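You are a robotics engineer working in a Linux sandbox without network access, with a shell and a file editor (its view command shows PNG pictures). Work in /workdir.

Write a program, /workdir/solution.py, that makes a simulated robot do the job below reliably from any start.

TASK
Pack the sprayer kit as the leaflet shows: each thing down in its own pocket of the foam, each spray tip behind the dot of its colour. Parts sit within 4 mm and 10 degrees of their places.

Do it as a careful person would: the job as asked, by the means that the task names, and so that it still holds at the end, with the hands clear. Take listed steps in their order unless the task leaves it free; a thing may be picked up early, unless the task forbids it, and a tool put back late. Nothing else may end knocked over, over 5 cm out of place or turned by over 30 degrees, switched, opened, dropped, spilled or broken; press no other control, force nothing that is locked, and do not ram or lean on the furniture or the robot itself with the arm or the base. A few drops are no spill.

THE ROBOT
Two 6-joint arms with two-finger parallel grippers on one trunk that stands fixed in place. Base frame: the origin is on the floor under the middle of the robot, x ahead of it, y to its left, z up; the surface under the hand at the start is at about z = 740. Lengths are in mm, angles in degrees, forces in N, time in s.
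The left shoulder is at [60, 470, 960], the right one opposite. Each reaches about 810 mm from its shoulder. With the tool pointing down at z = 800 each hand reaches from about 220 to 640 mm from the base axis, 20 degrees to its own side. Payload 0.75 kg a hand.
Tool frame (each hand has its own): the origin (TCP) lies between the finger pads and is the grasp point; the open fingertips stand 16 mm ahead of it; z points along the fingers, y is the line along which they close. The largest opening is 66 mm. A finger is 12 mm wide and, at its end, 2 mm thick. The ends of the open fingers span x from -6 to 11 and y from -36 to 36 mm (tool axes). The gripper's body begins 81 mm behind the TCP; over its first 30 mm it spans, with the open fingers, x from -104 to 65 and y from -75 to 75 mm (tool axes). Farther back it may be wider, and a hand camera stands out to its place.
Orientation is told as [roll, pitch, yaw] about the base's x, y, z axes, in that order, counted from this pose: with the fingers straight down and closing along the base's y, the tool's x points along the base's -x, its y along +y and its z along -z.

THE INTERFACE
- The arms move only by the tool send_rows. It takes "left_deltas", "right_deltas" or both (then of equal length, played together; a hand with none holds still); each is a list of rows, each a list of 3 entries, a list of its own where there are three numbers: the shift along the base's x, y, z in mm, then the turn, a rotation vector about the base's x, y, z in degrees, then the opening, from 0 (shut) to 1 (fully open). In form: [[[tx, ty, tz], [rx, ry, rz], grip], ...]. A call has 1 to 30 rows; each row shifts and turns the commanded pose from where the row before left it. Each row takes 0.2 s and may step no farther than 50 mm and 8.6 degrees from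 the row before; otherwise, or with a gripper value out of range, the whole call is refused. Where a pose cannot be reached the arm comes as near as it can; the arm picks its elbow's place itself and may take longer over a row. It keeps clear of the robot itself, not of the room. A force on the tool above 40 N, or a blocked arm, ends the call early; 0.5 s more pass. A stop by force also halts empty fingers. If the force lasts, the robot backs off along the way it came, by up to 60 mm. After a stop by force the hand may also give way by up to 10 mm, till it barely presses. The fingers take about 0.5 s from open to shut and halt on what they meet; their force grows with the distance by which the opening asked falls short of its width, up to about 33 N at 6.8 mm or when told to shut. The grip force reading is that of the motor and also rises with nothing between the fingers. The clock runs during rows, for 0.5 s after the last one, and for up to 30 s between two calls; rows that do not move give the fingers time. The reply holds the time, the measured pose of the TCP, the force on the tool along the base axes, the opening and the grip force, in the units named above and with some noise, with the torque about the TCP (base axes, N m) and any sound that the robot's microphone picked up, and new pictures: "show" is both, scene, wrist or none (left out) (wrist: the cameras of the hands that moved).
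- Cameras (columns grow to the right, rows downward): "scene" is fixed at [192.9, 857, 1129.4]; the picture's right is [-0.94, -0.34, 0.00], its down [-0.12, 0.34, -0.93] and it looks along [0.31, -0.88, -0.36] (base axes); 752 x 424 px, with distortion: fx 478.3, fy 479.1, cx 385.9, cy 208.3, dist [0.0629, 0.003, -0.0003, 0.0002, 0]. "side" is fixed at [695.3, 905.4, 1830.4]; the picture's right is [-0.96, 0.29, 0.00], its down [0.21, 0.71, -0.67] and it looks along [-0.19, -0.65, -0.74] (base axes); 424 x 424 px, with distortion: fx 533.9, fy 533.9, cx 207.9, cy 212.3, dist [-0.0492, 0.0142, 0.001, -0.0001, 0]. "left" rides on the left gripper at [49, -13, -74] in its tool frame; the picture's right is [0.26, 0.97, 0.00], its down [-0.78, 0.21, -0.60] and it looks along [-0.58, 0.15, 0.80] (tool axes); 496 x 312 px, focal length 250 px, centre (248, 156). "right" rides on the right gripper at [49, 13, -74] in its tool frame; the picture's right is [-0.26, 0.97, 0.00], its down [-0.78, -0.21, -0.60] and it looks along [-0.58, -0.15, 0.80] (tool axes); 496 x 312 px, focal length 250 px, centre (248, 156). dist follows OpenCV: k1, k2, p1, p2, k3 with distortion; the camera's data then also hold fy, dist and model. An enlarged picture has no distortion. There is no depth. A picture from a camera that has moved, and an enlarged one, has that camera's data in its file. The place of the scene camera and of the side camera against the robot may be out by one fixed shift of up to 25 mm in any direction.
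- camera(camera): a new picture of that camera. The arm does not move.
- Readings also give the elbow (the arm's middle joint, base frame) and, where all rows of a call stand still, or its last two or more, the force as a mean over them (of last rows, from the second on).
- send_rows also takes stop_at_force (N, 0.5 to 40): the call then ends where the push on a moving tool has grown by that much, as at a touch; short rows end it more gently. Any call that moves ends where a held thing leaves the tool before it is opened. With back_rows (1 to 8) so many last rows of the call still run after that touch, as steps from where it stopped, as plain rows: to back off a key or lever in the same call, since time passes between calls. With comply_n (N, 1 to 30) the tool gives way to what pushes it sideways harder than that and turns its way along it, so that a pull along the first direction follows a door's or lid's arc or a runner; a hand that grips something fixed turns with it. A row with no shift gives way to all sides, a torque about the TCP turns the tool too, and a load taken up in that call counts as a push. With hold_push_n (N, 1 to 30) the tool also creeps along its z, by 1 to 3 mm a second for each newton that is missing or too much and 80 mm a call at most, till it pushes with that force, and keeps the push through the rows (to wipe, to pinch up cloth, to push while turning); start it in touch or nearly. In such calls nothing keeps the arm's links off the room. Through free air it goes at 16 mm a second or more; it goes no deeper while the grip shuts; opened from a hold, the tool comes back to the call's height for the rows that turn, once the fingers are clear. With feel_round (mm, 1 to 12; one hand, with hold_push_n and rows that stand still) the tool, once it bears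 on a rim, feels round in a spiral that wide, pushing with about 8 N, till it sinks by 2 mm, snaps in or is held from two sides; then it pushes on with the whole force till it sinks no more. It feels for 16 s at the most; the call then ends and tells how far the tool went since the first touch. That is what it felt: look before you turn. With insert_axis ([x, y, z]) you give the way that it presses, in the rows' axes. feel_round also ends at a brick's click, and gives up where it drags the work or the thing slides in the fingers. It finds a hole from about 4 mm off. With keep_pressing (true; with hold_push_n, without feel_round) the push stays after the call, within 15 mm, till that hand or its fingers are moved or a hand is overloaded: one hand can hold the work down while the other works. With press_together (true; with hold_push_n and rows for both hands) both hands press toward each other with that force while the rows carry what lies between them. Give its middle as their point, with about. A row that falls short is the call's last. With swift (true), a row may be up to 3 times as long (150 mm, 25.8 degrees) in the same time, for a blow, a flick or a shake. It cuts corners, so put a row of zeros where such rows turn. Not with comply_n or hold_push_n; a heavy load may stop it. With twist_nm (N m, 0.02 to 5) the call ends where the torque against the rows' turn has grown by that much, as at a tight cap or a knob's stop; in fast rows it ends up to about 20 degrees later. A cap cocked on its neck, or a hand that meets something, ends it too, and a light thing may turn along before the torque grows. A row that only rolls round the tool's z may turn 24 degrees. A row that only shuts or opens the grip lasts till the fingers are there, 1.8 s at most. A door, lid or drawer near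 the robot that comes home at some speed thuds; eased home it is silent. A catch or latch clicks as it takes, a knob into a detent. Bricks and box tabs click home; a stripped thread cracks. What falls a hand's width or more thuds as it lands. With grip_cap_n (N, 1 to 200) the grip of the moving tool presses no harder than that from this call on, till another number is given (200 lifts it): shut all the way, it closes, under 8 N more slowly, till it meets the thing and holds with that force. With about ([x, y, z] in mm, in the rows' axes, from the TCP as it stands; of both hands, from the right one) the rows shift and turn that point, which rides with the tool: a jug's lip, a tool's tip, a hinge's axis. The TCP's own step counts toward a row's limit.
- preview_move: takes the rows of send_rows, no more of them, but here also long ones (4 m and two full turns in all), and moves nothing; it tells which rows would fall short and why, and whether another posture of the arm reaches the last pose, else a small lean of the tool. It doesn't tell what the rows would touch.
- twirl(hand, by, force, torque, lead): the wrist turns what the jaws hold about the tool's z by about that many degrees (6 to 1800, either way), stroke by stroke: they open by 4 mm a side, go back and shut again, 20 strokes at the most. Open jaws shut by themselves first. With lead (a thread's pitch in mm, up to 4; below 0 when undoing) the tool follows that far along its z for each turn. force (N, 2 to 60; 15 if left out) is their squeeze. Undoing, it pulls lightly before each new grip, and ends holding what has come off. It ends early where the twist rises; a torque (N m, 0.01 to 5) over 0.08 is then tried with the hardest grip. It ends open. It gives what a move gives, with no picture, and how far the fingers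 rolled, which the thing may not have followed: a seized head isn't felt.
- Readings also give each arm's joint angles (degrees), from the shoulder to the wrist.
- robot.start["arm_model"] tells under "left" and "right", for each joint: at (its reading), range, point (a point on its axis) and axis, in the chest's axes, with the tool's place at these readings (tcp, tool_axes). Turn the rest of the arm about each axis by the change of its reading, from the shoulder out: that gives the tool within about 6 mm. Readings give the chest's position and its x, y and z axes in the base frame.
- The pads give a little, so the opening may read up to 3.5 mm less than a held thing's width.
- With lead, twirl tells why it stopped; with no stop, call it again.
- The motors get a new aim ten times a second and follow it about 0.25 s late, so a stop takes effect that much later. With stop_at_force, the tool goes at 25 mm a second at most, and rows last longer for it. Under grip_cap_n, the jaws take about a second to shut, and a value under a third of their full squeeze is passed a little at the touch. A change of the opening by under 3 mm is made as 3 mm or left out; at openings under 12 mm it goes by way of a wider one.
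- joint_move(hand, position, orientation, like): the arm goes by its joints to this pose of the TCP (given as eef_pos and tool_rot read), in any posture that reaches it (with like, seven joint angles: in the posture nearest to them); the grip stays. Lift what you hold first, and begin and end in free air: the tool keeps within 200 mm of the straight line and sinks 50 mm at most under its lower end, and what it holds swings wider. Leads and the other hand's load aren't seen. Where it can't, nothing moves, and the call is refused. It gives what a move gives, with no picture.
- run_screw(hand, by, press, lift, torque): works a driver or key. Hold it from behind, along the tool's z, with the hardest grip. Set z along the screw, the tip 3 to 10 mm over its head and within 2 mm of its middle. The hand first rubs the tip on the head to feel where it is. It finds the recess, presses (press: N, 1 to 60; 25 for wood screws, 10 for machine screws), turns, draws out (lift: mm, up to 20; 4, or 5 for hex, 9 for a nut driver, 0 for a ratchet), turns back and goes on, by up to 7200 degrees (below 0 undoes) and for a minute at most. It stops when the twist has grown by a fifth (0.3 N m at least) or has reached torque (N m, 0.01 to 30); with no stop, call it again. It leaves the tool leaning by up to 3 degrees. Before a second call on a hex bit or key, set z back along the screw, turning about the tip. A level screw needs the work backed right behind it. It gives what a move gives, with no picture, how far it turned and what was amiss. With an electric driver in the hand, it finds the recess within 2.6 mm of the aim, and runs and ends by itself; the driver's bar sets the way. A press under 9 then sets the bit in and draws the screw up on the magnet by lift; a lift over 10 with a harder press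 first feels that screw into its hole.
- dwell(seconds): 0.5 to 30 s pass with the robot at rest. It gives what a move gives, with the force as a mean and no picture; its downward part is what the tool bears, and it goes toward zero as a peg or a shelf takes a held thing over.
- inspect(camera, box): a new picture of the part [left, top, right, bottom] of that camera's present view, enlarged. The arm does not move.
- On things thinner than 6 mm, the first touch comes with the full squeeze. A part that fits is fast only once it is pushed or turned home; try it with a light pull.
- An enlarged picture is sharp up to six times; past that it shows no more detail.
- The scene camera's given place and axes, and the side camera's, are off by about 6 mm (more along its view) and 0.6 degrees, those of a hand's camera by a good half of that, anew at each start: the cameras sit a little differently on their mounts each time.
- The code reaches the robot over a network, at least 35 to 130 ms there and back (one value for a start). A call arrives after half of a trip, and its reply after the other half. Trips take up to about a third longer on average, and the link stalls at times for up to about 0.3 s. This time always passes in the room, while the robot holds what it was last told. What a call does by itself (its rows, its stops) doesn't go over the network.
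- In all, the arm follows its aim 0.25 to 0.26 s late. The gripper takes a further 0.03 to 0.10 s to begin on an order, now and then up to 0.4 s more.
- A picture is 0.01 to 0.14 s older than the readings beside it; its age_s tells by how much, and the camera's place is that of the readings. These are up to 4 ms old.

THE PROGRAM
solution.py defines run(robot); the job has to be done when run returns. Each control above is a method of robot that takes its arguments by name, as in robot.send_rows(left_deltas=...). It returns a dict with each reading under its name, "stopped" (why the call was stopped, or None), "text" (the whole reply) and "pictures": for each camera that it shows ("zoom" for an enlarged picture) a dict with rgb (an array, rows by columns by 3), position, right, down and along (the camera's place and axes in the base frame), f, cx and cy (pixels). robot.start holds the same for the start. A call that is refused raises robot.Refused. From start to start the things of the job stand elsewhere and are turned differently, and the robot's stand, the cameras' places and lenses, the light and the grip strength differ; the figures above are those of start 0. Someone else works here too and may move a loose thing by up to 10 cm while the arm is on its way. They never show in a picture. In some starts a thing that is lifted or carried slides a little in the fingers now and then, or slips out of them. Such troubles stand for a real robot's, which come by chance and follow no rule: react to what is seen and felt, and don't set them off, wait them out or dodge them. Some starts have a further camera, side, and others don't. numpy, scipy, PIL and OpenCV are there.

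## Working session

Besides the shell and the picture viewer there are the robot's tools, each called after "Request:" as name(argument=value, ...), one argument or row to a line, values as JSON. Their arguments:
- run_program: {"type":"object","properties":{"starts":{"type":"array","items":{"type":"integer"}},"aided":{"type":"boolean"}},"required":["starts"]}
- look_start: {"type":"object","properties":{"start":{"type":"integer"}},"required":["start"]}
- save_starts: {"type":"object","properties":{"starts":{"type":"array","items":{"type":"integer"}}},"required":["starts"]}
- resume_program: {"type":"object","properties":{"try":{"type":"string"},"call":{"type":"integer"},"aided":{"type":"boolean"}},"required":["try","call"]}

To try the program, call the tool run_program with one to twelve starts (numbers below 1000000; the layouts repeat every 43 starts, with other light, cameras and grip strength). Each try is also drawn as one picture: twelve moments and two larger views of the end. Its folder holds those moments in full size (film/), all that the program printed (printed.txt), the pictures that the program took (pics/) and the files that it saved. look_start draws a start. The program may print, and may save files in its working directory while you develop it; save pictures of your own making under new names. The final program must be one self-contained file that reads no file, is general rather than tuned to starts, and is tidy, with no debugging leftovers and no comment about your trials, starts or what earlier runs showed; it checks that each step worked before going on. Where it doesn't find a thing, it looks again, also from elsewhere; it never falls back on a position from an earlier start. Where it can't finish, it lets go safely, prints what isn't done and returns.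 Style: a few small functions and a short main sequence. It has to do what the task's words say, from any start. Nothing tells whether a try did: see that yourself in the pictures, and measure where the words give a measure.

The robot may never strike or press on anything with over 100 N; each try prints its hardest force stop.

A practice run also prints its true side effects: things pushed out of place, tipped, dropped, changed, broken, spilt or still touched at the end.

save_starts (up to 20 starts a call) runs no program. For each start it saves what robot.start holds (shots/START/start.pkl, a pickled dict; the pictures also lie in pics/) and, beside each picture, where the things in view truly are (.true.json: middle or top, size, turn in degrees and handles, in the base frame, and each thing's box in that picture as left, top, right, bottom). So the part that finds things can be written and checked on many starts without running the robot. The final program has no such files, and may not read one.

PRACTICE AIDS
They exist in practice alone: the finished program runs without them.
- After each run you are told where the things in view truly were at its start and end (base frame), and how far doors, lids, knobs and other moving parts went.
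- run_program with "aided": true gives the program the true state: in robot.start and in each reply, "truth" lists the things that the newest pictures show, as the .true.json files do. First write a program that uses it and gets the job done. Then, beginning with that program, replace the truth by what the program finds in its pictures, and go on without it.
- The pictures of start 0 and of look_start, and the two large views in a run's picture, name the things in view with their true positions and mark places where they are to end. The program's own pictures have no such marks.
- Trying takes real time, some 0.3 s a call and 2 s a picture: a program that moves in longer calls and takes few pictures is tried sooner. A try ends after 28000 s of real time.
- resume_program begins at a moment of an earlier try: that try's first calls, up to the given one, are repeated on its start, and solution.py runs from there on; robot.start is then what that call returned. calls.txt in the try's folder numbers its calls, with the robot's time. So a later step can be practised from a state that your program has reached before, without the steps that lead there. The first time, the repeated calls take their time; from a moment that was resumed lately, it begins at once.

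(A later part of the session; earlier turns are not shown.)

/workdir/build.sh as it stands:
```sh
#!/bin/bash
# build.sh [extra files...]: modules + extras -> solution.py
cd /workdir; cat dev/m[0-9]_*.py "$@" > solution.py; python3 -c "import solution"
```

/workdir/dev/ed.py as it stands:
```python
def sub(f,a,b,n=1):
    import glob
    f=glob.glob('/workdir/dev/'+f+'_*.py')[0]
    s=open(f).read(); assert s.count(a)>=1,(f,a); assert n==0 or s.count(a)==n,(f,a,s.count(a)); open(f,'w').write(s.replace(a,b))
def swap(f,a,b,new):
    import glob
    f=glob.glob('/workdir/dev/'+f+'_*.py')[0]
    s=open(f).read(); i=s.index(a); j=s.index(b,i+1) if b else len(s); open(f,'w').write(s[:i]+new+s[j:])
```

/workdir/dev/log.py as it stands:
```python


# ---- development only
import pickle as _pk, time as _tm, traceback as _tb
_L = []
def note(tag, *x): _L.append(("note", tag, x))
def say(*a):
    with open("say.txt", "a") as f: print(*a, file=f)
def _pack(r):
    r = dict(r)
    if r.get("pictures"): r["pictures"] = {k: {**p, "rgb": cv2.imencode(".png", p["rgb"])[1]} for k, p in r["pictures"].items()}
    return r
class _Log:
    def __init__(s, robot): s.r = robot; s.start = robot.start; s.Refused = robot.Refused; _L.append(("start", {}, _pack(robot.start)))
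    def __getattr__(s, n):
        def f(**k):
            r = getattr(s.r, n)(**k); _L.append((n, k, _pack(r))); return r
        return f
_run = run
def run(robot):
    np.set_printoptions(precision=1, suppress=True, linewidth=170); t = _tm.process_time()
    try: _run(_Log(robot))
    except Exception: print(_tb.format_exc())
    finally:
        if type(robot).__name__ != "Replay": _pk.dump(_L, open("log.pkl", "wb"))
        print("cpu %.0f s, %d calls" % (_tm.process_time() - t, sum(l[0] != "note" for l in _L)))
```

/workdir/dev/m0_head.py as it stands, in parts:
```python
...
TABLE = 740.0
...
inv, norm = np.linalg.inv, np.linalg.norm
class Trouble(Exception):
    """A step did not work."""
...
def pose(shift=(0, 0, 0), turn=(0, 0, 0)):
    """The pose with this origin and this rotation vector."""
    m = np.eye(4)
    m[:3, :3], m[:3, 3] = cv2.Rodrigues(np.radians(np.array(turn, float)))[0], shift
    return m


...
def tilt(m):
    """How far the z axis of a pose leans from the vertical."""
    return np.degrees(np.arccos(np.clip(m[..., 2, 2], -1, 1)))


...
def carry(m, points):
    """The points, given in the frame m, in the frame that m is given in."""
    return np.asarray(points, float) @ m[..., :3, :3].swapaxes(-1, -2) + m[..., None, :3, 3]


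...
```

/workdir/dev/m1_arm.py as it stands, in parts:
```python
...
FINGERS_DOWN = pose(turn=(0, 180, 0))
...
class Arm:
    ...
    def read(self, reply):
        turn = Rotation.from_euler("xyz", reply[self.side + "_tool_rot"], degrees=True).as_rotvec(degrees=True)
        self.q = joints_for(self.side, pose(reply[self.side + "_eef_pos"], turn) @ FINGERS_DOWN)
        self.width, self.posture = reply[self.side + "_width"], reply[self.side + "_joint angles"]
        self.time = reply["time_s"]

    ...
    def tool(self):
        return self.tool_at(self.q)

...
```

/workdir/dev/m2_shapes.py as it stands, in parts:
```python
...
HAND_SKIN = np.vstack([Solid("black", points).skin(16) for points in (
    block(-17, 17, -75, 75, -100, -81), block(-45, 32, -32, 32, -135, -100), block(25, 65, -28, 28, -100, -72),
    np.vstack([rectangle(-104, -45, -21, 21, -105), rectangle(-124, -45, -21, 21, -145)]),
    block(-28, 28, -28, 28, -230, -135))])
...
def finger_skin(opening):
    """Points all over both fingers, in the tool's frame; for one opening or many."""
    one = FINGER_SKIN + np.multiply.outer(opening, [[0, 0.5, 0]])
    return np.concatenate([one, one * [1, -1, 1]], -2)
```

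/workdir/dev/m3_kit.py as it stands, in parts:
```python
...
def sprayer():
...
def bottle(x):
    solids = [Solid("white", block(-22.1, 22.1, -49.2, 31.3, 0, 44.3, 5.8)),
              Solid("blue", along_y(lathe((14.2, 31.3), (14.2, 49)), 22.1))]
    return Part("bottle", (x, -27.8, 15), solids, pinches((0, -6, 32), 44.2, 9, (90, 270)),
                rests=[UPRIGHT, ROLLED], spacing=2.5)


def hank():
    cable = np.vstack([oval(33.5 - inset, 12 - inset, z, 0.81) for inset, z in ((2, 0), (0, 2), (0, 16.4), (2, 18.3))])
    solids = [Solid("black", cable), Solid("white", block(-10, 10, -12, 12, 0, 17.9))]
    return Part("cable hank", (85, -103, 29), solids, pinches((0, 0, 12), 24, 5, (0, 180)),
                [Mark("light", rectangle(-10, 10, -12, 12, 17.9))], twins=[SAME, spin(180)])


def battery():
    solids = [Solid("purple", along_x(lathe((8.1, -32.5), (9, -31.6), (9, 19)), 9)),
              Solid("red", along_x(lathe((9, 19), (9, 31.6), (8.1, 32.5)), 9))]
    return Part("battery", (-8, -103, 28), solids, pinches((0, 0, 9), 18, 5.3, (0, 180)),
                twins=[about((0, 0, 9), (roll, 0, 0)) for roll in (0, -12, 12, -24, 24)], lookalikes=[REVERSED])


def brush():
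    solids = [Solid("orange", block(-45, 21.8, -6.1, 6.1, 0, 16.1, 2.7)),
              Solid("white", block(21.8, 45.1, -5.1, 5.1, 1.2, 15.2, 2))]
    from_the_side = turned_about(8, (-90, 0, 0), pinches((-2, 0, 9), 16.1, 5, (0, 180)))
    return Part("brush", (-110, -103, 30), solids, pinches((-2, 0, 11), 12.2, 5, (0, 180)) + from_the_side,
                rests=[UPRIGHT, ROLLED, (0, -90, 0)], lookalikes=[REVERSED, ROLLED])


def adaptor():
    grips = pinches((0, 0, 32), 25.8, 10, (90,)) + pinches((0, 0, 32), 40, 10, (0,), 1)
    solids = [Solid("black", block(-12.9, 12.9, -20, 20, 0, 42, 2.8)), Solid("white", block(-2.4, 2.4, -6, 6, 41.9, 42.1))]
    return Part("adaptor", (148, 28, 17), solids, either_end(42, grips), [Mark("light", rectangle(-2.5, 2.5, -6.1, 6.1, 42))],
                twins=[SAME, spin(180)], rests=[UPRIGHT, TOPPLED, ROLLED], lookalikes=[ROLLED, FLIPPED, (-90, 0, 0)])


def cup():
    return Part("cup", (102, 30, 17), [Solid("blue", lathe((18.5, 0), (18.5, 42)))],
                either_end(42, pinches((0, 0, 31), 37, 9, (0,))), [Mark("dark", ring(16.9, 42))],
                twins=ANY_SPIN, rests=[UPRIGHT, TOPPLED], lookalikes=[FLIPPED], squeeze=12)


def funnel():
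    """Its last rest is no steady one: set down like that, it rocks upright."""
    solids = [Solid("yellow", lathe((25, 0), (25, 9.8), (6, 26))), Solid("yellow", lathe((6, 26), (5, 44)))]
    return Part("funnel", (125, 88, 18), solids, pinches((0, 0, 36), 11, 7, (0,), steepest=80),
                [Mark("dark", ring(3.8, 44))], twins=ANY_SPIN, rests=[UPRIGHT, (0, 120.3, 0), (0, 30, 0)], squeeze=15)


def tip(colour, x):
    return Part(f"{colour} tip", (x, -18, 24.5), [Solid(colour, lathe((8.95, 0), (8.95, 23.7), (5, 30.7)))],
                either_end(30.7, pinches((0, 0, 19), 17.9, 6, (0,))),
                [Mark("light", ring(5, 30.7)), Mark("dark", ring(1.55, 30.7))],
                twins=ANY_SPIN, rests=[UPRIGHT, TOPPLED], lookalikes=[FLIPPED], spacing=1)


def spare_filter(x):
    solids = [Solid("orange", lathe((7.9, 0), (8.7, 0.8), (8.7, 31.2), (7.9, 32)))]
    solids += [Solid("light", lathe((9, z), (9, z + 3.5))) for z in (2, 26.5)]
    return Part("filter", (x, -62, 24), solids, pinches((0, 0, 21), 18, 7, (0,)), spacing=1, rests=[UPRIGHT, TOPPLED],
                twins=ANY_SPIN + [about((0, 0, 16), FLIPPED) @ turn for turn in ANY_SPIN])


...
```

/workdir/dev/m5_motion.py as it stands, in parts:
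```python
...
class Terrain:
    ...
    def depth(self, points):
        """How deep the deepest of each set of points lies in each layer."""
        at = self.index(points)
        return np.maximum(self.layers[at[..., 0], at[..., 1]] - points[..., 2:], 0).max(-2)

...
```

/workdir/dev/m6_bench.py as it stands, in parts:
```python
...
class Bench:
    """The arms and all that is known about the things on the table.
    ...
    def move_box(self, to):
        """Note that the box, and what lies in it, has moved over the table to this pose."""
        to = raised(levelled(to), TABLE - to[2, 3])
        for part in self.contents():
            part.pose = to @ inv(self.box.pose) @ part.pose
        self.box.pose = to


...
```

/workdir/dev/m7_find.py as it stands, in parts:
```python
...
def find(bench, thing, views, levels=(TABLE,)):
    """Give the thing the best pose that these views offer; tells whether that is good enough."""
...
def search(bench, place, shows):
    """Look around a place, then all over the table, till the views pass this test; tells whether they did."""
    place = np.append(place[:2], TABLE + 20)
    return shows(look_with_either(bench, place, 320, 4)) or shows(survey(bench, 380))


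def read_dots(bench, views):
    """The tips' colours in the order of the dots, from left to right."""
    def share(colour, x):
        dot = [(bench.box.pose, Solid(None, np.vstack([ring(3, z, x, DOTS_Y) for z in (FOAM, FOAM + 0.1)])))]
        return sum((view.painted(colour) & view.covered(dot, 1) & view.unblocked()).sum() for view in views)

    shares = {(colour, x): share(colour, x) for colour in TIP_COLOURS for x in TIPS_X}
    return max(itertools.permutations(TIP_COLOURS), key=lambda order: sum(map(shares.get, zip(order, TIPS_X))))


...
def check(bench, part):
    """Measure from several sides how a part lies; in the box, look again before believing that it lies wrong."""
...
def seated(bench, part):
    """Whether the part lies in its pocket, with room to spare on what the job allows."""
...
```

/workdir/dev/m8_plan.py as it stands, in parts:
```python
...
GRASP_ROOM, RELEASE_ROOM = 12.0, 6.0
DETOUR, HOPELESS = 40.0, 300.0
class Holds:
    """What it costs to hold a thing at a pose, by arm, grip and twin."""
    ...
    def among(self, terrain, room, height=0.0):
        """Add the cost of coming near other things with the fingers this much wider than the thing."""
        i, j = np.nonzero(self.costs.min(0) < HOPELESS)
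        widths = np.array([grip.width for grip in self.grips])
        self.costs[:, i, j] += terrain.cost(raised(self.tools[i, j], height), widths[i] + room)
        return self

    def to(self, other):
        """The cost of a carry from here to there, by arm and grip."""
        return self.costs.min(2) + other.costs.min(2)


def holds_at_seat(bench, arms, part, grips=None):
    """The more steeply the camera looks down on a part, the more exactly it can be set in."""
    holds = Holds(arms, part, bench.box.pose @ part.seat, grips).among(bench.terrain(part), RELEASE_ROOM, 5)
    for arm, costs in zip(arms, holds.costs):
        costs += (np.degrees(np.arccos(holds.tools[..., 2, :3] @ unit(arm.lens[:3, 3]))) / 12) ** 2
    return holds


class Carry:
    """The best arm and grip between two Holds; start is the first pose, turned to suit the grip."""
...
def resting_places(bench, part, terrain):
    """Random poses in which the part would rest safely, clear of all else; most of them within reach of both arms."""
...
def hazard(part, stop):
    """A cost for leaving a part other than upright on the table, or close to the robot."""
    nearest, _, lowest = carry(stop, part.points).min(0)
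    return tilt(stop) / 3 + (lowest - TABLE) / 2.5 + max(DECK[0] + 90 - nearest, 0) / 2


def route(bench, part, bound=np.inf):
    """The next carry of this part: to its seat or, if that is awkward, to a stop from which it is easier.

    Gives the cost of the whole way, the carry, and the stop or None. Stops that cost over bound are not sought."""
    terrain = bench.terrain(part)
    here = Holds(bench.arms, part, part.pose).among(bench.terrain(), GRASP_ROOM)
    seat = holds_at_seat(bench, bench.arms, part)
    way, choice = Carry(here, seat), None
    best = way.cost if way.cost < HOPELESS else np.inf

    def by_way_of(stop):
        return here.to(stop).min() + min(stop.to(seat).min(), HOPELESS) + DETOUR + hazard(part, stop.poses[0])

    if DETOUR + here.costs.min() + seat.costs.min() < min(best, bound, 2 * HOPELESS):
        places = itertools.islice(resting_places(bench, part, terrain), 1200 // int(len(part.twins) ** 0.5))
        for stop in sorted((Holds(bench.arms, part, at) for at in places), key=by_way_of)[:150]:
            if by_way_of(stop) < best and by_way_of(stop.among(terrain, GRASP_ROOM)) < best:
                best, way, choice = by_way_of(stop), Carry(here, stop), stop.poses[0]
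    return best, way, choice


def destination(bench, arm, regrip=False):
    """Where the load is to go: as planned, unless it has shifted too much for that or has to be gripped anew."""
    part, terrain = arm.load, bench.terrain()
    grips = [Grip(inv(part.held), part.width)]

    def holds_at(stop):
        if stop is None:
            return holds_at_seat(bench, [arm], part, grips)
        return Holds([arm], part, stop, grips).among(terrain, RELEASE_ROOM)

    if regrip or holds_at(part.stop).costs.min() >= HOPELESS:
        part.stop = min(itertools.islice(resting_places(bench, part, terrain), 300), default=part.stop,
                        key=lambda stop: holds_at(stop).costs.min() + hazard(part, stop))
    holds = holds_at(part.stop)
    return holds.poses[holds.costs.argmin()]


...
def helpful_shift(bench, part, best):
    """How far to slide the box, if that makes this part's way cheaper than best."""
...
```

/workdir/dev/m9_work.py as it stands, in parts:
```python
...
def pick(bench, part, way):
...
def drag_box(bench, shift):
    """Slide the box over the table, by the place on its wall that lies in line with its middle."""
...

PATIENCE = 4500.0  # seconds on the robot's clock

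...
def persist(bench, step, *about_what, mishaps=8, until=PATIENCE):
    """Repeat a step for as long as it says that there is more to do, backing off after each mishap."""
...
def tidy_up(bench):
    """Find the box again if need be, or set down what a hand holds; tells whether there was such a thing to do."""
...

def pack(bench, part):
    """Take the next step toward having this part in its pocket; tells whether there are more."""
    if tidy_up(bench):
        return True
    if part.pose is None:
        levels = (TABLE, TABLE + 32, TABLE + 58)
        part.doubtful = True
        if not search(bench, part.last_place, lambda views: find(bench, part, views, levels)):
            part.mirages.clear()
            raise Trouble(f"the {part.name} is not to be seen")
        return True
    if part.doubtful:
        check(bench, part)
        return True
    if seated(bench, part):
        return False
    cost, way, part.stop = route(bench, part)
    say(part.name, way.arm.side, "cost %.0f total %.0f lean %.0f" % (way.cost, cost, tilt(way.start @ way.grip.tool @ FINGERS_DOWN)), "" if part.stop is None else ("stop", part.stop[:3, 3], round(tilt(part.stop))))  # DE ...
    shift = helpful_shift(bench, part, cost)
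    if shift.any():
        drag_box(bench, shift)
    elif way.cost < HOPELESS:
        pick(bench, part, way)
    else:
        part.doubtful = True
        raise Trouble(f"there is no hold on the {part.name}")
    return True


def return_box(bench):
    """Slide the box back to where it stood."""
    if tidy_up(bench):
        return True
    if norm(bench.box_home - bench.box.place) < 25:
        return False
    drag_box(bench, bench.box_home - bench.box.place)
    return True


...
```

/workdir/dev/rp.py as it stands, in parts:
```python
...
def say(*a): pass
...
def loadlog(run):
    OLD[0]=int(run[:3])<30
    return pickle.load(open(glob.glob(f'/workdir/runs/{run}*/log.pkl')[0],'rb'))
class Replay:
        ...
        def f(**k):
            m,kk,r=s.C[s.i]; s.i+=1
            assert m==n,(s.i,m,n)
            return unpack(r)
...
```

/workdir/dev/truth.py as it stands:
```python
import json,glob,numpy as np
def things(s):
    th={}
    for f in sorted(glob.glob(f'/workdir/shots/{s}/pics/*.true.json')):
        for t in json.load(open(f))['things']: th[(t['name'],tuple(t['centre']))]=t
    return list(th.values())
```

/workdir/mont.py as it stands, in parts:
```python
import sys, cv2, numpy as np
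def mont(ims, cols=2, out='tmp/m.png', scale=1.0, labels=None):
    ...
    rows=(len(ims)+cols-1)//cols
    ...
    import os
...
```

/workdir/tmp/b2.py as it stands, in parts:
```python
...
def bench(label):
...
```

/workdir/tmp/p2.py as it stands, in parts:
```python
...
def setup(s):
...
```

View /workdir/tmp/m.png

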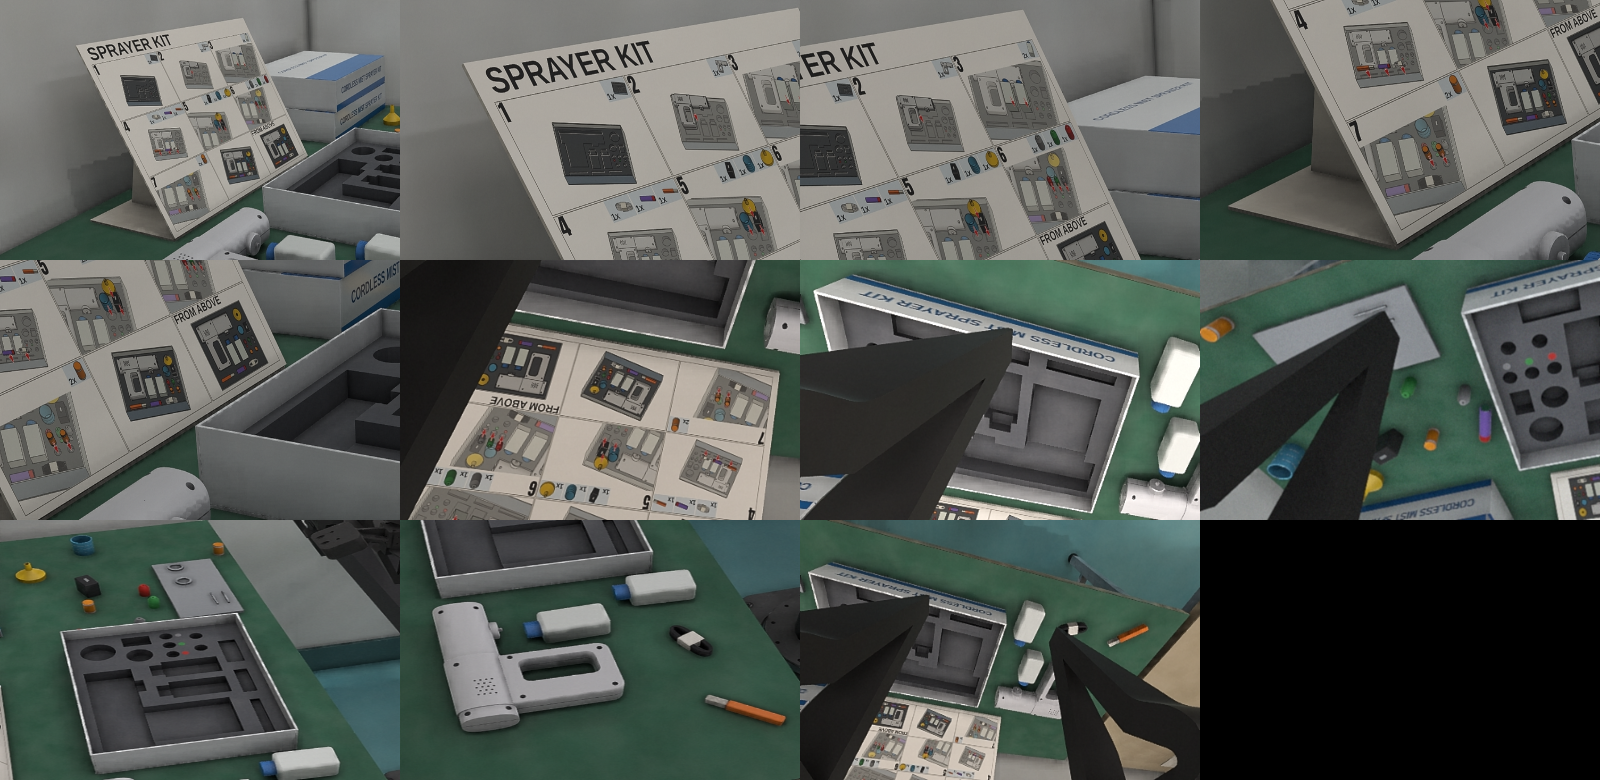

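```bash
cd /workdir && cat tmp/p2.py; cat dev/ed.py; ls shots
```

```text
exec(open('/workdir/dev/rp.py').read())
from truth import things
def setup(s):
    T=things(s); st=pickle.load(open(f'/workdir/shots/{s}/start.pkl','rb'))
    class R: start=st
    b=Bench(R); b.dice=np.random.default_rng(0)
    b.parts=[sprayer(),bottle(-12),bottle(50),hank(),battery(),brush(),adaptor(),cup(),funnel(),tip('grey',154),tip('green',124),tip('red',94),spare_filter(105),spare_filter(145)]
    for p in [b.box,b.board]+b.parts:
        key=p.name.split()[-1]; t=[t for t in T if key in t['name']][0]; T.remove(t)
        r=spin(t['yaw'])@p.rests[1 if t['tilt']>30 else 0]
        c=carry(r,[p.middle])[0]; p.pose=pose((t['centre'][0]-c[0],t['centre'][1]-c[1],TABLE+(8 if t['foot_top_z'][0]>745 else 0)))@r
    c=table_cells(10); xb=b.box.pose[0,3]
    x0=b.board.pose[0,3]-90
    b.clutter=np.where((c[...,1]>b.board.pose[1,3]-290)&(c[...,0]<x0+480),TABLE,WALL)
    b.bare=(b.clutter==TABLE)&(c[...,0]>x0)&(c[...,1]<500)
    return b
if __name__=='__main__':
  for s in map(int,sys.argv[1:]):
    b=setup(s); t0=time.process_time(); out=[]
    for p in b.parts:
        o=p.name.split()[-1][:5]+':'
        for k in range(4):
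            cost,c,p.stop=route(b,p)
            sh=helpful_shift(b,p,cost)
            if sh.any(): o+='DRAG%s '%sh[:2].round(); b.move_box(pose(sh)@b.box.pose); b.dragged+=sh; continue
            if c.cost>=HOPELESS: o+='FAIL'; break
            o+='%s%.0f/%.0f '%(c.arm.side[0],c.cost,tilt(c.start@c.grip.tool@FINGERS_DOWN))
            if p.stop is None: break
            p.pose=p.stop; o+="@%.0f,%.0f "%(carry(p.pose,p.points)[:,2].min()-TABLE,tilt(p.pose))
        p.pose=b.box.pose@p.seat
        if o.count("/")!=1 or c.cost>20 or 'DRAG' in o: out.append(o)
    print(s,' '.join(out),'cpu %.0f'%(time.process_time()-t0),flush=True)
def sub(f,a,b,n=1):
    import glob
    f=glob.glob('/workdir/dev/'+f+'_*.py')[0]
    s=open(f).read(); assert s.count(a)>=1,(f,a); assert n==0 or s.count(a)==n,(f,a,s.count(a)); open(f,'w').write(s.replace(a,b))
def swap(f,a,b,new):
    import glob
    f=glob.glob('/workdir/dev/'+f+'_*.py')[0]
    s=open(f).read(); i=s.index(a); j=s.index(b,i+1) if b else len(s); open(f,'w').write(s[:i]+new+s[j:])
0
1
10
11
12
13
14
15
16
17
18
19
2
3
4
5
6
7
8
9
```

```bash
cd /workdir && mkdir -p old/v030 && cp dev/m[0-9]_*.py old/v030/ && cat > tmp/e.py <<'EOF'
import sys; sys.path.insert(0,'dev')
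from ed import *
swap('m8','def route(','def destination(','''def route(bench, part, bound=np.inf, make_way_for=None):
    """The next carry of this part: to its seat or, if that is awkward, to a stop from which it is easier.

    Gives the cost of the whole way, the carry, and the stop or None. Stops that cost over bound are not sought."""
    terrain = bench.terrain(part)
    here = Holds(bench.arms, part, part.pose).among(bench.terrain(), GRASP_ROOM)
    seat = holds_at_seat(bench, bench.arms, part)
    way, choice = Carry(here, seat), None
    best = way.cost if way.cost < HOPELESS and not make_way_for else np.inf

    def by_way_of(stop):
        return here.to(stop).min() + min(stop.to(seat).min(), HOPELESS) + DETOUR + hazard(part, stop.poses[0])

    if DETOUR + here.costs.min() + seat.costs.min() < min(best, bound, 2 * HOPELESS):
        places = (at for at in resting_places(bench, part, terrain) if not near(part, at, make_way_for, 100))
        places = itertools.islice(places, 1200 // int(len(part.twins) ** 0.5))
        for stop in sorted((Holds(bench.arms, part, at) for at in places), key=by_way_of)[:150]:
            if by_way_of(stop) < best and by_way_of(stop.among(terrain, GRASP_ROOM)) < best:
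                best, way, choice = by_way_of(stop), Carry(here, stop), stop.poses[0]
    return best, way, choice


def near(part, at, other, gap):
    return bool(other) and norm(carry(at, [part.middle])[0] - other.place) < part.radius + other.radius + gap


def in_the_way(bench, part, best):
    """A loose neighbour that is worth setting aside, because that makes this part's way cheaper than best."""
    choice = None
    for other in bench.parts:
        at = other.pose
        if other is not part and at is not None and near(other, at, part, 60) and not seated(bench, other):
            effort = DETOUR + Holds(bench.arms, other, at).among(bench.terrain(), GRASP_ROOM).costs.min()
            other.pose = None
            cost = effort + (route(bench, part, best - effort)[0] if effort < best else 0)
            other.pose = at
            if cost < best:
                best, choice = cost, other
    return choice


''')
swap('m9','def pack(','def return_box(','''def pack(bench, part, make_way_for=None):
    """Take the next step toward having this part in its pocket, or out of another's way; tells whether it did."""
    if tidy_up(bench):
        return True
    if part.pose is None:
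        locate(bench, part)
    elif part.doubtful:
        check(bench, part)
    elif seated(bench, part) or make_way_for and not near(part, part.pose, make_way_for, 60):
        return False
    else:
        advance(bench, part, make_way_for)
    return True


def advance(bench, part, make_way_for):
    """Pick the part up, unless it pays to slide the box or to set a neighbour aside first."""
    cost, way, part.stop = route(bench, part, make_way_for=make_way_for)
    say(part.name, way.arm.side, "cost %.0f total %.0f lean %.0f" % (way.cost, cost, tilt(way.start @ way.grip.tool @ FINGERS_DOWN)), "" if part.stop is None else ("stop", part.stop[:3, 3], round(tilt(part.stop))), make_way_for and make_way_for.name)  # DEV
    neighbour = None if make_way_for else in_the_way(bench, part, cost)
    shift = np.zeros(3) if make_way_for or neighbour else helpful_shift(bench, part, cost)
    if neighbour:
        persist(bench, pack, neighbour, part, mishaps=3)
    elif shift.any():
        drag_box(bench, shift)
    elif way.cost < HOPELESS:
        pick(bench, part, way)
    else:
        part.doubtful = True
        raise Trouble(f"there is no hold on the {part.name}")


''')
sub('m7','''def read_dots(''','''def locate(bench, part):
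    """Look for a lost part, on the table and in the box."""
    part.doubtful = True
    if not search(bench, part.last_place, lambda views: find(bench, part, views, (TABLE, TABLE + 32, TABLE + 58))):
        part.mirages.clear()
        raise Trouble(f"the {part.name} is not to be seen")


def read_dots(''')
EOF
python3 tmp/e.py && cat > tmp/p3.py <<'EOF'
exec(open('/workdir/tmp/p2.py').read().split("if __name__")[0])
for s in map(int,sys.argv[1:]):
    b=setup(s); t0=time.process_time(); out=[]
    for p in b.parts:
        o=p.name.split()[-1][:5]+':'
        for k in range(6):
            cost,c,p.stop=route(b,p)
            nb=in_the_way(b,p,cost)
            if nb:
                c2,w,st=route(b,nb,make_way_for=p); o+='(%.0f)ASIDE %s %.0f/%.0f '%(cost,nb.name,w.cost,c2)
                if st is None: o+='NOSTOP'; break
                nb.pose=st; continue
            sh=helpful_shift(b,p,cost)
            if sh.any(): o+='DRAG%s '%sh[:2].round(); b.move_box(pose(sh)@b.box.pose); continue
            if c.cost>=HOPELESS: o+='FAIL'; break
            o+='%s%.0f/%.0f '%(c.arm.side[0],c.cost,tilt(c.start@c.grip.tool@FINGERS_DOWN))
            if p.stop is None: break
            p.pose=p.stop; o+="@%.0f,%.0f "%(carry(p.pose,p.points)[:,2].min()-TABLE,tilt(p.pose))
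        p.pose=b.box.pose@p.seat
        if o.count("/")!=1 or c.cost>25 or 'DRAG' in o: out.append(o)
    print(s,' '.join(out),'cpu %.0f'%(time.process_time()-t0),flush=True)
EOF
(OMP_NUM_THREADS=1 python3 tmp/p3.py 0 1 2 3 4 5 6 7 8 9 > tmp/p3a.txt 2>&1 &) ; OMP_NUM_THREADS=1 timeout 550 python3 tmp/p3.py 18 10 11 12 13 14 15 16 17 19; cat tmp/p3a.txt
```

```text
18 spray:l4/23 @37,3 r4/28  bottl:l0/0 @0,0 r3/25  bottl:l0/0 @0,0 r3/25  hank:l0/5 @0,0 r5/15  cpu 12
10 bottl:l0/0 @0,0 l12/40  cpu 6
11 bottl:l0/0 @0,0 r3/25  cpu 6
12 bottl:l0/5 @0,0 l6/30  cpu 7
13 bottl:l0/0 @0,0 l4/35  bottl:l0/0 @0,0 r3/30  hank:l0/0 @0,0 r5/20  cpu 9
14 bottl:l1/10 @37,0 r3/25  hank:l0/0 @0,0 r5/20  cpu 8
15 spray:(343)ASIDE bottle 1/59 DRAG[-80.   0.] (343)ASIDE bottle 1/79 l2/3 @0,3 l20/37  batte:r7/40 @37,0 l68/35  brush:l0/0 @37,0 r10/35  adapt:r3/30 @37,0 l4/20  tip:r1/15 @37,0 l3/20  tip:r1/15 @37,0 l2/25  tip:r1/20 @37,0 l2/25  filte:r46/42 @37,0 l2/25  filte:r1/20 @37,0 l2/25  cpu 62
16 spray:l2/18 @0,3 DRAG[ 0. 80.] l2/13 @0,3 l25/43  bottl:DRAG[ -0. -40.] l5/30 @0,0 r10/45  bottl:l0/5 @0,0 r3/30  hank:l0/0 @0,0 r5/20  adapt:r30/25  cpu 30
17 spray:l2/2 @0,3 l15/43  bottl:l0/0 @0,0 r14/30  bottl:l0/0 @0,0 r3/30  hank:l0/5 @0,0 r8/25  cpu 11
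19  cpu 3
0 bottl:l0/0 @0,0 r3/25  bottl:l0/0 @0,0 r3/25  hank:l0/0 @0,0 r5/20  cpu 9
1 batte:r73/28  cpu 6
2 spray:l28/33  bottl:l0/0 @0,0 r4/30  hank:l0/5 @0,0 r5/20  cpu 8
3 bottl:l0/0 @0,0 r6/30  filte:r59/42  cpu 6
4 bottl:l0/5 @0,0 r6/30  bottl:l0/0 @0,0 r9/35  hank:l0/0 @0,0 r20/30  brush:l0/0 @0,0 r15/30  adapt:DRAG[-40. -69.] r8/35  cpu 22
5 bottl:l0/0 @0,0 r3/25  bottl:l0/0 @0,0 r3/25  hank:l40/15 @0,0 r4/20  cpu 11
6  cpu 4
7  cpu 5
8 brush:l1/15 @37,0 r6/35  tip:r0/0 @37,0 l3/25  filte:r244/48 @37,0 l3/25  cpu 16
9  cpu 4
```

```bash
cd /workdir && cat > tmp/p4.py <<'EOF'
exec(open('/workdir/dev/rp.py').read())
def setup(run):
    L=loadlog(run); b=Bench(Replay(L))
    for l in L:
        if l[0]=='note' and l[1]=='cal':
            for a,o in zip(b.arms,l[2][0]): a.offsets,a.lens,a.foot=o
            b.box.pose=l[2][1]
        if l[0]=='note' and l[1]=='found': f=l[2]; break
    b.parts=[sprayer(),bottle(-12),bottle(50),hank(),battery(),brush(),adaptor(),cup(),funnel(),tip('grey',154),tip('green',124),tip('red',94),spare_filter(105),spare_filter(145)]
    for t,p in zip([b.board]+b.parts,f[0]): t.pose=p
    b.clutter,b.bare=f[1:]
    return b
def plan(b):
    t0=time.process_time(); out=[]
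    for p in b.parts:
        o=p.name.split()[-1][:5]+':'
        if p.pose is None: out.append(o+'LOST'); continue
        for k in range(6):
            cost,c,p.stop=route(b,p)
            nb=in_the_way(b,p,cost)
            if nb:
                c2,w,st=route(b,nb,make_way_for=p); o+='(%.0f)ASIDE %s %.0f/%.0f '%(cost,nb.name,w.cost,c2)
                if st is None: o+='NOSTOP'; break
                nb.pose=st; continue
            sh=helpful_shift(b,p,cost)
            if sh.any(): o+='DRAG%s '%sh[:2].round(); b.move_box(pose(sh)@b.box.pose); continue
            if c.cost>=HOPELESS: o+='FAIL'; break
            o+='%s%.0f/%.0f '%(c.arm.side[0],c.cost,tilt(c.start@c.grip.tool@FINGERS_DOWN))
            if p.stop is None: break
            p.pose=p.stop; o+="@%.0f,%.0f "%(carry(p.pose,p.points)[:,2].min()-TABLE,tilt(p.pose))
        p.pose=b.box.pose@p.seat
        if c.cost>25 or 'DRAG' in o or 'ASIDE' in o or o.count('/')>2: out.append(o)
    return ' '.join(out)+' cpu %.0f'%(time.process_time()-t0)
if __name__=='__main__':
    for r in sys.argv[1:]: print(r,plan(setup(r)),flush=True)
EOF
(OMP_NUM_THREADS=1 python3 tmp/p4.py 030_start17 030_start8 030_start9 028_start3 > tmp/p3a.txt 2>&1 &) ; OMP_NUM_THREADS=1 timeout 550 python3 tmp/p4.py 030_start18 026_start16 026_start12 026_start1 024_start15 024_start4; cat tmp/p3a.txt
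```

```text
030_start18 batte:(149)ASIDE red tip 0/43 r76/31  cpu 16
026_start16 spray:l2/18 @0,3 DRAG[ 0. 80.] l2/2 @0,3 l22/48  bottl:DRAG[ -0. -40.] l0/0 @0,0 r9/45  adapt:r34/25  cpu 31
026_start12  cpu 6
026_start1 batte:r40/13  cpu 4
024_start15 spray:(342)ASIDE bottle 0/80 l15/43 @37,3 l18/48 @37,3 DRAG[-40.   0.] r13/37  hank:DRAG[-35.  20.] l6/25  batte:r5/35 @59,0 l65/35  cup:(164)ASIDE green tip 3/60 r5/45 @59,90 l6/55  cpu 58
024_start4 adapt:DRAG[-40. -69.] r6/35  cpu 21
030_start17 batte:r38/23  cpu 12
030_start8  cpu 12
030_start9 hank:r34/5  cpu 4
028_start3 batte:r76/31  cpu 9
```

```bash
cd /workdir && cat > tmp/p5.py <<'EOF'
exec(open('/workdir/tmp/p4.py').read().split("if __name__")[0])
for r,name,skip in (('028_start3','battery',None),('030_start18','battery','red tip'),('026_start1','battery',None),('030_start9','cable hank',None)):
    b=setup(r)
    for p in b.parts:
        if p.name==skip: p.pose=None
    for p in b.parts:
        if p.name==name: break
        p.pose=b.box.pose@p.seat
    h0=Holds(b.arms,p,p.pose); h=Holds(b.arms,p,p.pose).among(b.terrain(),GRASP_ROOM); s=holds_at_seat(b,b.arms,p)
    c=h.to(s); a,g=np.unravel_index(c.argmin(),c.shape); k=h.costs[a,g].argmin()
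    t=h.tools[g,k]; T=b.terrain()
    print(r,p.place,'here',h0.costs[a,g,k].round(),h.costs[a,g,k].round(),'seat',s.costs[a,g].min().round(),'best here',h.costs.min().round(),'fing',T.depth(carry(t,finger_skin(30))),'hand',T.depth(carry(t,HAND_SKIN)), 'box',carry(inv(b.box.pose),[p.place]))
EOF
python3 tmp/p5.py
```

```text
028_start3 [ 605.77 -327.75  748.98] here 19.0 66.0 seat 10.0 best here 65.0 fing [ 1.96 16.02 29.94] hand [0. 0. 0.] box [[268.82 173.14   8.98]]
030_start18 [ 603.31 -571.32  749.01] here 19.0 66.0 seat 10.0 best here 65.0 fing [ 1.93 16.65 29.94] hand [0. 0. 0.] box [[418.47 212.47   9.01]]
026_start1 [ 244.94 -514.2   749.  ] here 6.0 22.0 seat 18.0 best here 10.0 fing [ 0.   10.93 27.29] hand [0.   0.   9.96] box [[ 541.29 -180.07    9.  ]]
030_start9 [260.38  59.68 749.14] here 5.0 28.0 seat 6.0 best here 23.0 fing [ 0.   10.9  35.67] hand [0.   0.   4.85] box [[ -63.74 -175.94    9.14]]
```

```bash
cd /workdir && sed -i 's/^PATIENCE = 4500.0/PATIENCE = 6000.0/' dev/m9_work.py && ./build.sh dev/log.py
```

```text
(no output)
```

Request:
run_program(
  starts=[61,58,46,59,47,55],
  aided=true,
)

```text
start 61: the program ran to its end; ended at 1826 s after 1040 calls; force stops 0; side effects: none; picture: runs/031_start61/film.png
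truly, at the start (base frame, mm): kit box middle [392.0, -147.0, 772.0], turned -89.0 degrees; cordless sprayer middle [520.0, 236.0, 764.0], turned -96.0 degrees; refill bottle middle [408.0, 147.0, 762.0], turned -90.0 degrees; refill bottle middle [301.0, 200.0, 762.0], turned -159.0 degrees; cleaning brush middle [383.0, 254.0, 748.0], turned -93.0 degrees; spare battery middle [608.0, -564.0, 749.0], turned -83.0 degrees; banded cable hank middle [328.0, 337.0, 749.0], turned 176.0 degrees; small funnel middle [559.0, -464.0, 762.0], turned -130.0 degrees; dosing cup middle [533.0, -628.0, 761.0], turned -151.0 degrees; charging adaptor middle [522.0, -374.0, 761.0], turned 55.0 degrees; spray tip middle [563.0, -551.0, 755.0], turned -176.0 degrees; spray tip middle [437.0, -513.0, 755.0], turned -59.0 degrees; spray tip middle [599.0, -302.0, 755.0], turned -144.0 degrees; spare filter middle [418.0, -403.0, 756.0], turned -65.0 degrees; spare filter middle [604.0, -226.0, 756.0], turned 117.0 degrees; kitting board middle [328.0, -460.0, 746.0], turned -90.0 degrees
truly, at the end (base frame, mm): kit box middle [389.0, -149.0, 772.0], turned -90.0 degrees; cordless sprayer middle [413.0, -100.0, 777.0], turned -90.0 degrees; refill bottle middle [362.0, -199.0, 777.0], turned -90.0 degrees; refill bottle middle [361.0, -137.0, 777.0], turned -90.0 degrees; cleaning brush middle [286.0, -38.0, 778.0], turned -90.0 degrees; spare battery middle [287.0, -141.0, 777.0], turned -90.0 degrees; banded cable hank middle [287.0, -235.0, 778.0], turned 90.0 degrees; small funnel middle [477.0, -273.0, 780.0], turned 4.0 degrees; dosing cup middle [420.0, -250.0, 778.0], turned 16.0 degrees; charging adaptor middle [418.0, -296.0, 778.0], turned 90.0 degrees; spray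 tip middle [371.0, -242.0, 780.0], turned 146.0 degrees; spray tip middle [372.0, -273.0, 780.0], turned -10.0 degrees; spray tip middle [371.0, -303.0, 780.0], turned 146.0 degrees; spare filter middle [328.0, -294.0, 780.0], turned -158.0 degrees; spare filter middle [327.0, -253.0, 780.0], turned -130.0 degrees; kitting board middle [328.0, -460.0, 746.0], turned -90.0 degrees
the cup is not where it was
Done: each part was seen to lie in its pocket.
cpu 190 s, 1041 calls

start 58: the program ran to its end; ended at 2936 s after 1552 calls; force stops 0; side effects: none; picture: runs/031_start58/film.png
truly, at the start (base frame, mm): kit box middle [547.0, 33.0, 772.0], turned 89.0 degrees; cordless sprayer middle [609.0, 362.0, 764.0], turned -84.0 degrees; refill bottle middle [580.0, 279.0, 762.0], turned -115.0 degrees; refill bottle middle [378.0, 315.0, 762.0], turned -16.0 degrees; cleaning brush middle [451.0, 426.0, 748.0], turned 51.0 degrees; spare battery middle [657.0, -450.0, 749.0], turned -152.0 degrees; banded cable hank middle [456.0, 287.0, 749.0], turned 75.0 degrees; small funnel middle [686.0, -241.0, 762.0], turned 59.0 degrees; dosing cup middle [572.0, -425.0, 761.0], turned -164.0 degrees; charging adaptor middle [613.0, -207.0, 761.0], turned 138.0 degrees; spray tip middle [628.0, -321.0, 755.0], turned -105.0 degrees; spray tip middle [624.0, -380.0, 755.0], turned -119.0 degrees; spray tip middle [554.0, -281.0, 755.0], turned -137.0 degrees; spare filter middle [437.0, -178.0, 749.0], turned -6.0 degrees; spare filter middle [680.0, -336.0, 756.0], turned -174.0 degrees; kitting board middle [440.0, -315.0, 746.0], turned -96.0 degrees
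truly, at the end (base frame, mm): kit box middle [546.0, 31.0, 772.0], turned 88.0 degrees; cordless sprayer middle [522.0, -20.0, 777.0], turned 88.0 degrees; refill bottle middle [576.0, 79.0, 777.0], turned 89.0 degrees; refill bottle middle [573.0, 18.0, 777.0], turned 89.0 degrees; cleaning brush middle [645.0, -81.0, 778.0], turned 88.0 degrees; spare battery middle [648.0, 21.0, 777.0], turned 88.0 degrees; banded cable hank middle [650.0, 114.0, 778.0], turned 88.0 degrees; small funnel middle [461.0, 158.0, 780.0], turned 135.0 degrees; dosing cup middle [519.0, 133.0, 778.0], turned -43.0 degrees; charging adaptor middle [521.0, 179.0, 778.0], turned 88.0 degrees; spray tip middle [567.0, 124.0, 780.0], turned -102.0 degrees; spray tip middle [567.0, 155.0, 780.0], turned 94.0 degrees; spray tip middle [569.0, 184.0, 780.0], turned -91.0 degrees; spare filter middle [612.0, 173.0, 780.0], turned -121.0 degrees; spare filter middle [610.0, 135.0, 780.0], turned -77.0 degrees; kitting board middle [440.0, -315.0, 746.0], turned -96.0 degrees
there is no hold on the cable hank
there is no hold on the cable hank
there is no hold on the cable hank
the cup does not lie as expected
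the cup does not lie as expected
something is in the way of the left hand
something is in the way of the left hand
Done: each part was seen to lie in its pocket.
cpu 327 s, 1553 calls

start 46: the program ran to its end; ended at 1587 s after 882 calls; force stops 1, the hardest at 40 N; side effects: none; picture: runs/031_start46/film.png
truly, at the start (base frame, mm): kit box middle [407.0, -79.0, 772.0], turned -85.0 degrees; cordless sprayer middle [521.0, 282.0, 764.0], turned -93.0 degrees; refill bottle middle [414.0, 244.0, 762.0], turned -92.0 degrees; refill bottle middle [352.0, 170.0, 762.0], turned -92.0 degrees; cleaning brush middle [301.0, 354.0, 748.0], turned -105.0 degrees; spare battery middle [604.0, -331.0, 749.0], turned -97.0 degrees; banded cable hank middle [311.0, 227.0, 749.0], turned -178.0 degrees; small funnel middle [584.0, -537.0, 762.0], turned -6.0 degrees; dosing cup middle [495.0, -404.0, 761.0], turned -37.0 degrees; charging adaptor middle [423.0, -475.0, 761.0], turned 108.0 degrees; spray tip middle [414.0, -363.0, 755.0], turned -117.0 degrees; spray tip middle [581.0, -441.0, 755.0], turned 126.0 degrees; spray tip middle [458.0, -313.0, 755.0], turned 3.0 degrees; spare filter middle [245.0, -490.0, 749.0], turned -91.0 degrees; spare filter middle [509.0, -558.0, 756.0], turned -175.0 degrees; kitting board middle [319.0, -429.0, 746.0], turned -90.0 degrees
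truly, at the end (base frame, mm): kit box middle [406.0, -79.0, 772.0], turned -85.0 degrees; cordless sprayer middle [426.0, -28.0, 777.0], turned -85.0 degrees; refill bottle middle [376.0, -69.0, 777.0], turned -85.0 degrees; refill bottle middle [384.0, -131.0, 777.0], turned -85.0 degrees; cleaning brush middle [293.0, 22.0, 778.0], turned -86.0 degrees; spare battery middle [304.0, -81.0, 777.0], turned -85.0 degrees; banded cable hank middle [312.0, -173.0, 778.0], turned -86.0 degrees; small funnel middle [504.0, -196.0, 780.0], turned 45.0 degrees; dosing cup middle [444.0, -177.0, 778.0], turned -174.0 degrees; charging adaptor middle [448.0, -225.0, 778.0], turned -85.0 degrees; spray tip middle [396.0, -174.0, 780.0], turned 30.0 degrees; spray tip middle [399.0, -204.0, 780.0], turned -26.0 degrees; spray tip middle [402.0, -233.0, 780.0], turned -159.0 degrees; spare filter middle [353.0, -189.0, 780.0], turned 33.0 degrees; spare filter middle [357.0, -229.0, 780.0], turned 9.0 degrees; kitting board middle [319.0, -429.0, 746.0], turned -90.0 degrees
the adaptor does not go into its pocket
the right arm was stopped: stopped in row 4 (right hand): the force on the tool passed its limit at 40 N (the readings are from after the stop); the commanded pose is now the measured one
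Done: each part was seen to lie in its pocket.
cpu 153 s, 883 calls

start 59: the program ran to its end; ended at 1849 s after 1024 calls; force stops 0; side effects: none; picture: runs/031_start59/film.png
truly, at the start (base frame, mm): kit box middle [619.0, -82.0, 772.0], turned -87.0 degrees; cordless sprayer middle [661.0, 301.0, 764.0], turned -103.0 degrees; refill bottle middle [616.0, 246.0, 762.0], turned -117.0 degrees; refill bottle middle [418.0, 65.0, 762.0], turned -169.0 degrees; cleaning brush middle [443.0, 195.0, 748.0], turned -117.0 degrees; spare battery middle [507.0, -368.0, 757.0], turned 101.0 degrees; banded cable hank middle [510.0, 232.0, 749.0], turned 99.0 degrees; small funnel middle [576.0, -421.0, 762.0], turned -86.0 degrees; dosing cup middle [588.0, -531.0, 761.0], turned -135.0 degrees; charging adaptor middle [672.0, -469.0, 761.0], turned 93.0 degrees; spray tip middle [587.0, -366.0, 755.0], turned -1.0 degrees; spray tip middle [641.0, -517.0, 755.0], turned -88.0 degrees; spray tip middle [589.0, -299.0, 755.0], turned 62.0 degrees; spare filter middle [691.0, -366.0, 756.0], turned 40.0 degrees; spare filter middle [411.0, -457.0, 756.0], turned -8.0 degrees; kitting board middle [478.0, -410.0, 746.0], turned -90.0 degrees
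truly, at the end (base frame, mm): kit box middle [622.0, -75.0, 772.0], turned -85.0 degrees; cordless sprayer middle [639.0, -22.0, 777.0], turned -85.0 degrees; refill bottle middle [598.0, -127.0, 777.0], turned -85.0 degrees; refill bottle middle [593.0, -65.0, 777.0], turned -85.0 degrees; cleaning brush middle [510.0, 27.0, 778.0], turned -86.0 degrees; spare battery middle [520.0, -75.0, 777.0], turned -85.0 degrees; banded cable hank middle [526.0, -167.0, 778.0], turned -87.0 degrees; small funnel middle [720.0, -192.0, 780.0], turned 6.0 degrees; dosing cup middle [659.0, -174.0, 778.0], turned -85.0 degrees; charging adaptor middle [662.0, -220.0, 778.0], turned 94.0 degrees; spray tip middle [611.0, -170.0, 780.0], turned 136.0 degrees; spray tip middle [613.0, -200.0, 780.0], turned -135.0 degrees; spray tip middle [616.0, -230.0, 780.0], turned -53.0 degrees; spare filter middle [568.0, -184.0, 780.0], turned -3.0 degrees; spare filter middle [572.0, -224.0, 780.0], turned 168.0 degrees; kitting board middle [478.0, -410.0, 746.0], turned -90.0 degrees
Done: each part was seen to lie in its pocket.
cpu 182 s, 1025 calls

start 47: the program ran to its end; ended at 2311 s after 1239 calls; force stops 0; side effects: none; picture: runs/031_start47/film.png
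truly, at the start (base frame, mm): kit box middle [487.0, -28.0, 772.0], turned 2.0 degrees; cordless sprayer middle [582.0, 291.0, 764.0], turned -84.0 degrees; refill bottle middle [565.0, 196.0, 762.0], turned -80.0 degrees; refill bottle middle [365.0, 237.0, 762.0], turned 49.0 degrees; cleaning brush middle [455.0, 333.0, 748.0], turned 89.0 degrees; spare battery middle [527.0, -237.0, 749.0], turned -21.0 degrees; banded cable hank middle [351.0, 366.0, 749.0], turned 95.0 degrees; small funnel middle [575.0, -369.0, 762.0], turned -102.0 degrees; dosing cup middle [612.0, -604.0, 761.0], turned -30.0 degrees; charging adaptor middle [484.0, -416.0, 761.0], turned -11.0 degrees; spray tip middle [474.0, -484.0, 755.0], turned -9.0 degrees; spray tip middle [658.0, -512.0, 755.0], turned 133.0 degrees; spray tip middle [611.0, -254.0, 755.0], turned -114.0 degrees; spare filter middle [412.0, -511.0, 764.0], turned -162.0 degrees; spare filter middle [296.0, -349.0, 756.0], turned -156.0 degrees; kitting board middle [378.0, -410.0, 746.0], turned -90.0 degrees
truly, at the end (base frame, mm): kit box middle [489.0, -29.0, 772.0], turned 2.0 degrees; cordless sprayer middle [437.0, -9.0, 777.0], turned 2.0 degrees; refill bottle middle [478.0, -58.0, 777.0], turned 2.0 degrees; refill bottle middle [541.0, -56.0, 777.0], turned 2.0 degrees; cleaning brush middle [383.0, -134.0, 778.0], turned 2.0 degrees; spare battery middle [485.0, -133.0, 777.0], turned 2.0 degrees; banded cable hank middle [578.0, -129.0, 778.0], turned -178.0 degrees; small funnel middle [611.0, 62.0, 780.0], turned -138.0 degrees; dosing cup middle [591.0, 4.0, 778.0], turned 73.0 degrees; charging adaptor middle [637.0, 3.0, 778.0], turned -178.0 degrees; spray tip middle [584.0, -45.0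, 780.0], turned -82.0 degrees; spray tip middle [614.0, -44.0, 780.0], turned 100.0 degrees; spray tip middle [644.0, -43.0, 780.0], turned -150.0 degrees; spare filter middle [597.0, -88.0, 780.0], turned 117.0 degrees; spare filter middle [636.0, -87.0, 780.0], turned -46.0 degrees; kitting board middle [378.0, -410.0, 746.0], turned -90.0 degrees
something is in the way of the right hand
something is in the way of the right hand
something is in the way of the right hand
something is in the way of the right hand
something is in the way of the right hand
something is in the way of the right hand
something is in the way of the right hand
something is in the way of the right hand
something is in the way of the right hand
something is in the way of the right hand
something is in the way of the right hand
Done: each part was seen to lie in its pocket.
cpu 173 s, 1240 calls

start 55: the program ran to its end; ended at 2365 s after 1340 calls; force stops 0; side effects: none; picture: runs/031_start55/film.png
truly, at the start (base frame, mm): kit box middle [406.0, -39.0, 772.0], turned -97.0 degrees; cordless sprayer middle [528.0, 315.0, 764.0], turned -82.0 degrees; refill bottle middle [478.0, 212.0, 762.0], turned -95.0 degrees; refill bottle middle [333.0, 483.0, 762.0], turned -106.0 degrees; cleaning brush middle [311.0, 286.0, 748.0], turned -175.0 degrees; spare battery middle [424.0, -357.0, 749.0], turned 126.0 degrees; banded cable hank middle [324.0, 365.0, 749.0], turned -67.0 degrees; small funnel middle [612.0, -302.0, 762.0], turned -3.0 degrees; dosing cup middle [527.0, -380.0, 761.0], turned -20.0 degrees; charging adaptor middle [600.0, -441.0, 761.0], turned 107.0 degrees; spray tip middle [479.0, -300.0, 755.0], turned -3.0 degrees; spray tip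 middle [476.0, -392.0, 755.0], turned 3.0 degrees; spray tip middle [557.0, -264.0, 755.0], turned -179.0 degrees; spare filter middle [325.0, -425.0, 764.0], turned 98.0 degrees; spare filter middle [339.0, -317.0, 764.0], turned 65.0 degrees; kitting board middle [327.0, -366.0, 746.0], turned -91.0 degrees
truly, at the end (base frame, mm): kit box middle [404.0, -47.0, 772.0], turned -99.0 degrees; cordless sprayer middle [433.0, 1.0, 777.0], turned -99.0 degrees; refill bottle middle [378.0, -30.0, 777.0], turned -99.0 degrees; refill bottle middle [368.0, -91.0, 777.0], turned -99.0 degrees; cleaning brush middle [318.0, 78.0, 778.0], turned -99.0 degrees; spare battery middle [303.0, -24.0, 777.0], turned -98.0 degrees; banded cable hank middle [289.0, -114.0, 778.0], turned 81.0 degrees; small funnel middle [473.0, -185.0, 780.0], turned 93.0 degrees; dosing cup middle [419.0, -153.0, 778.0], turned 140.0 degrees; charging adaptor middle [409.0, -197.0, 778.0], turned -99.0 degrees; spray tip middle [371.0, -137.0, 780.0], turned -106.0 degrees; spray tip middle [367.0, -168.0, 780.0], turned -97.0 degrees; spray tip middle [362.0, -197.0, 780.0], turned 107.0 degrees; spare filter middle [321.0, -182.0, 780.0], turned 133.0 degrees; spare filter middle [327.0, -141.0, 780.0], turned 48.0 degrees; kitting board middle [327.0, -366.0, 746.0], turned -91.0 degrees
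the brush is not properly between the fingers
the brush is not properly between the fingers
Done: each part was seen to lie in its pocket.
cpu 315 s, 1341 calls
```

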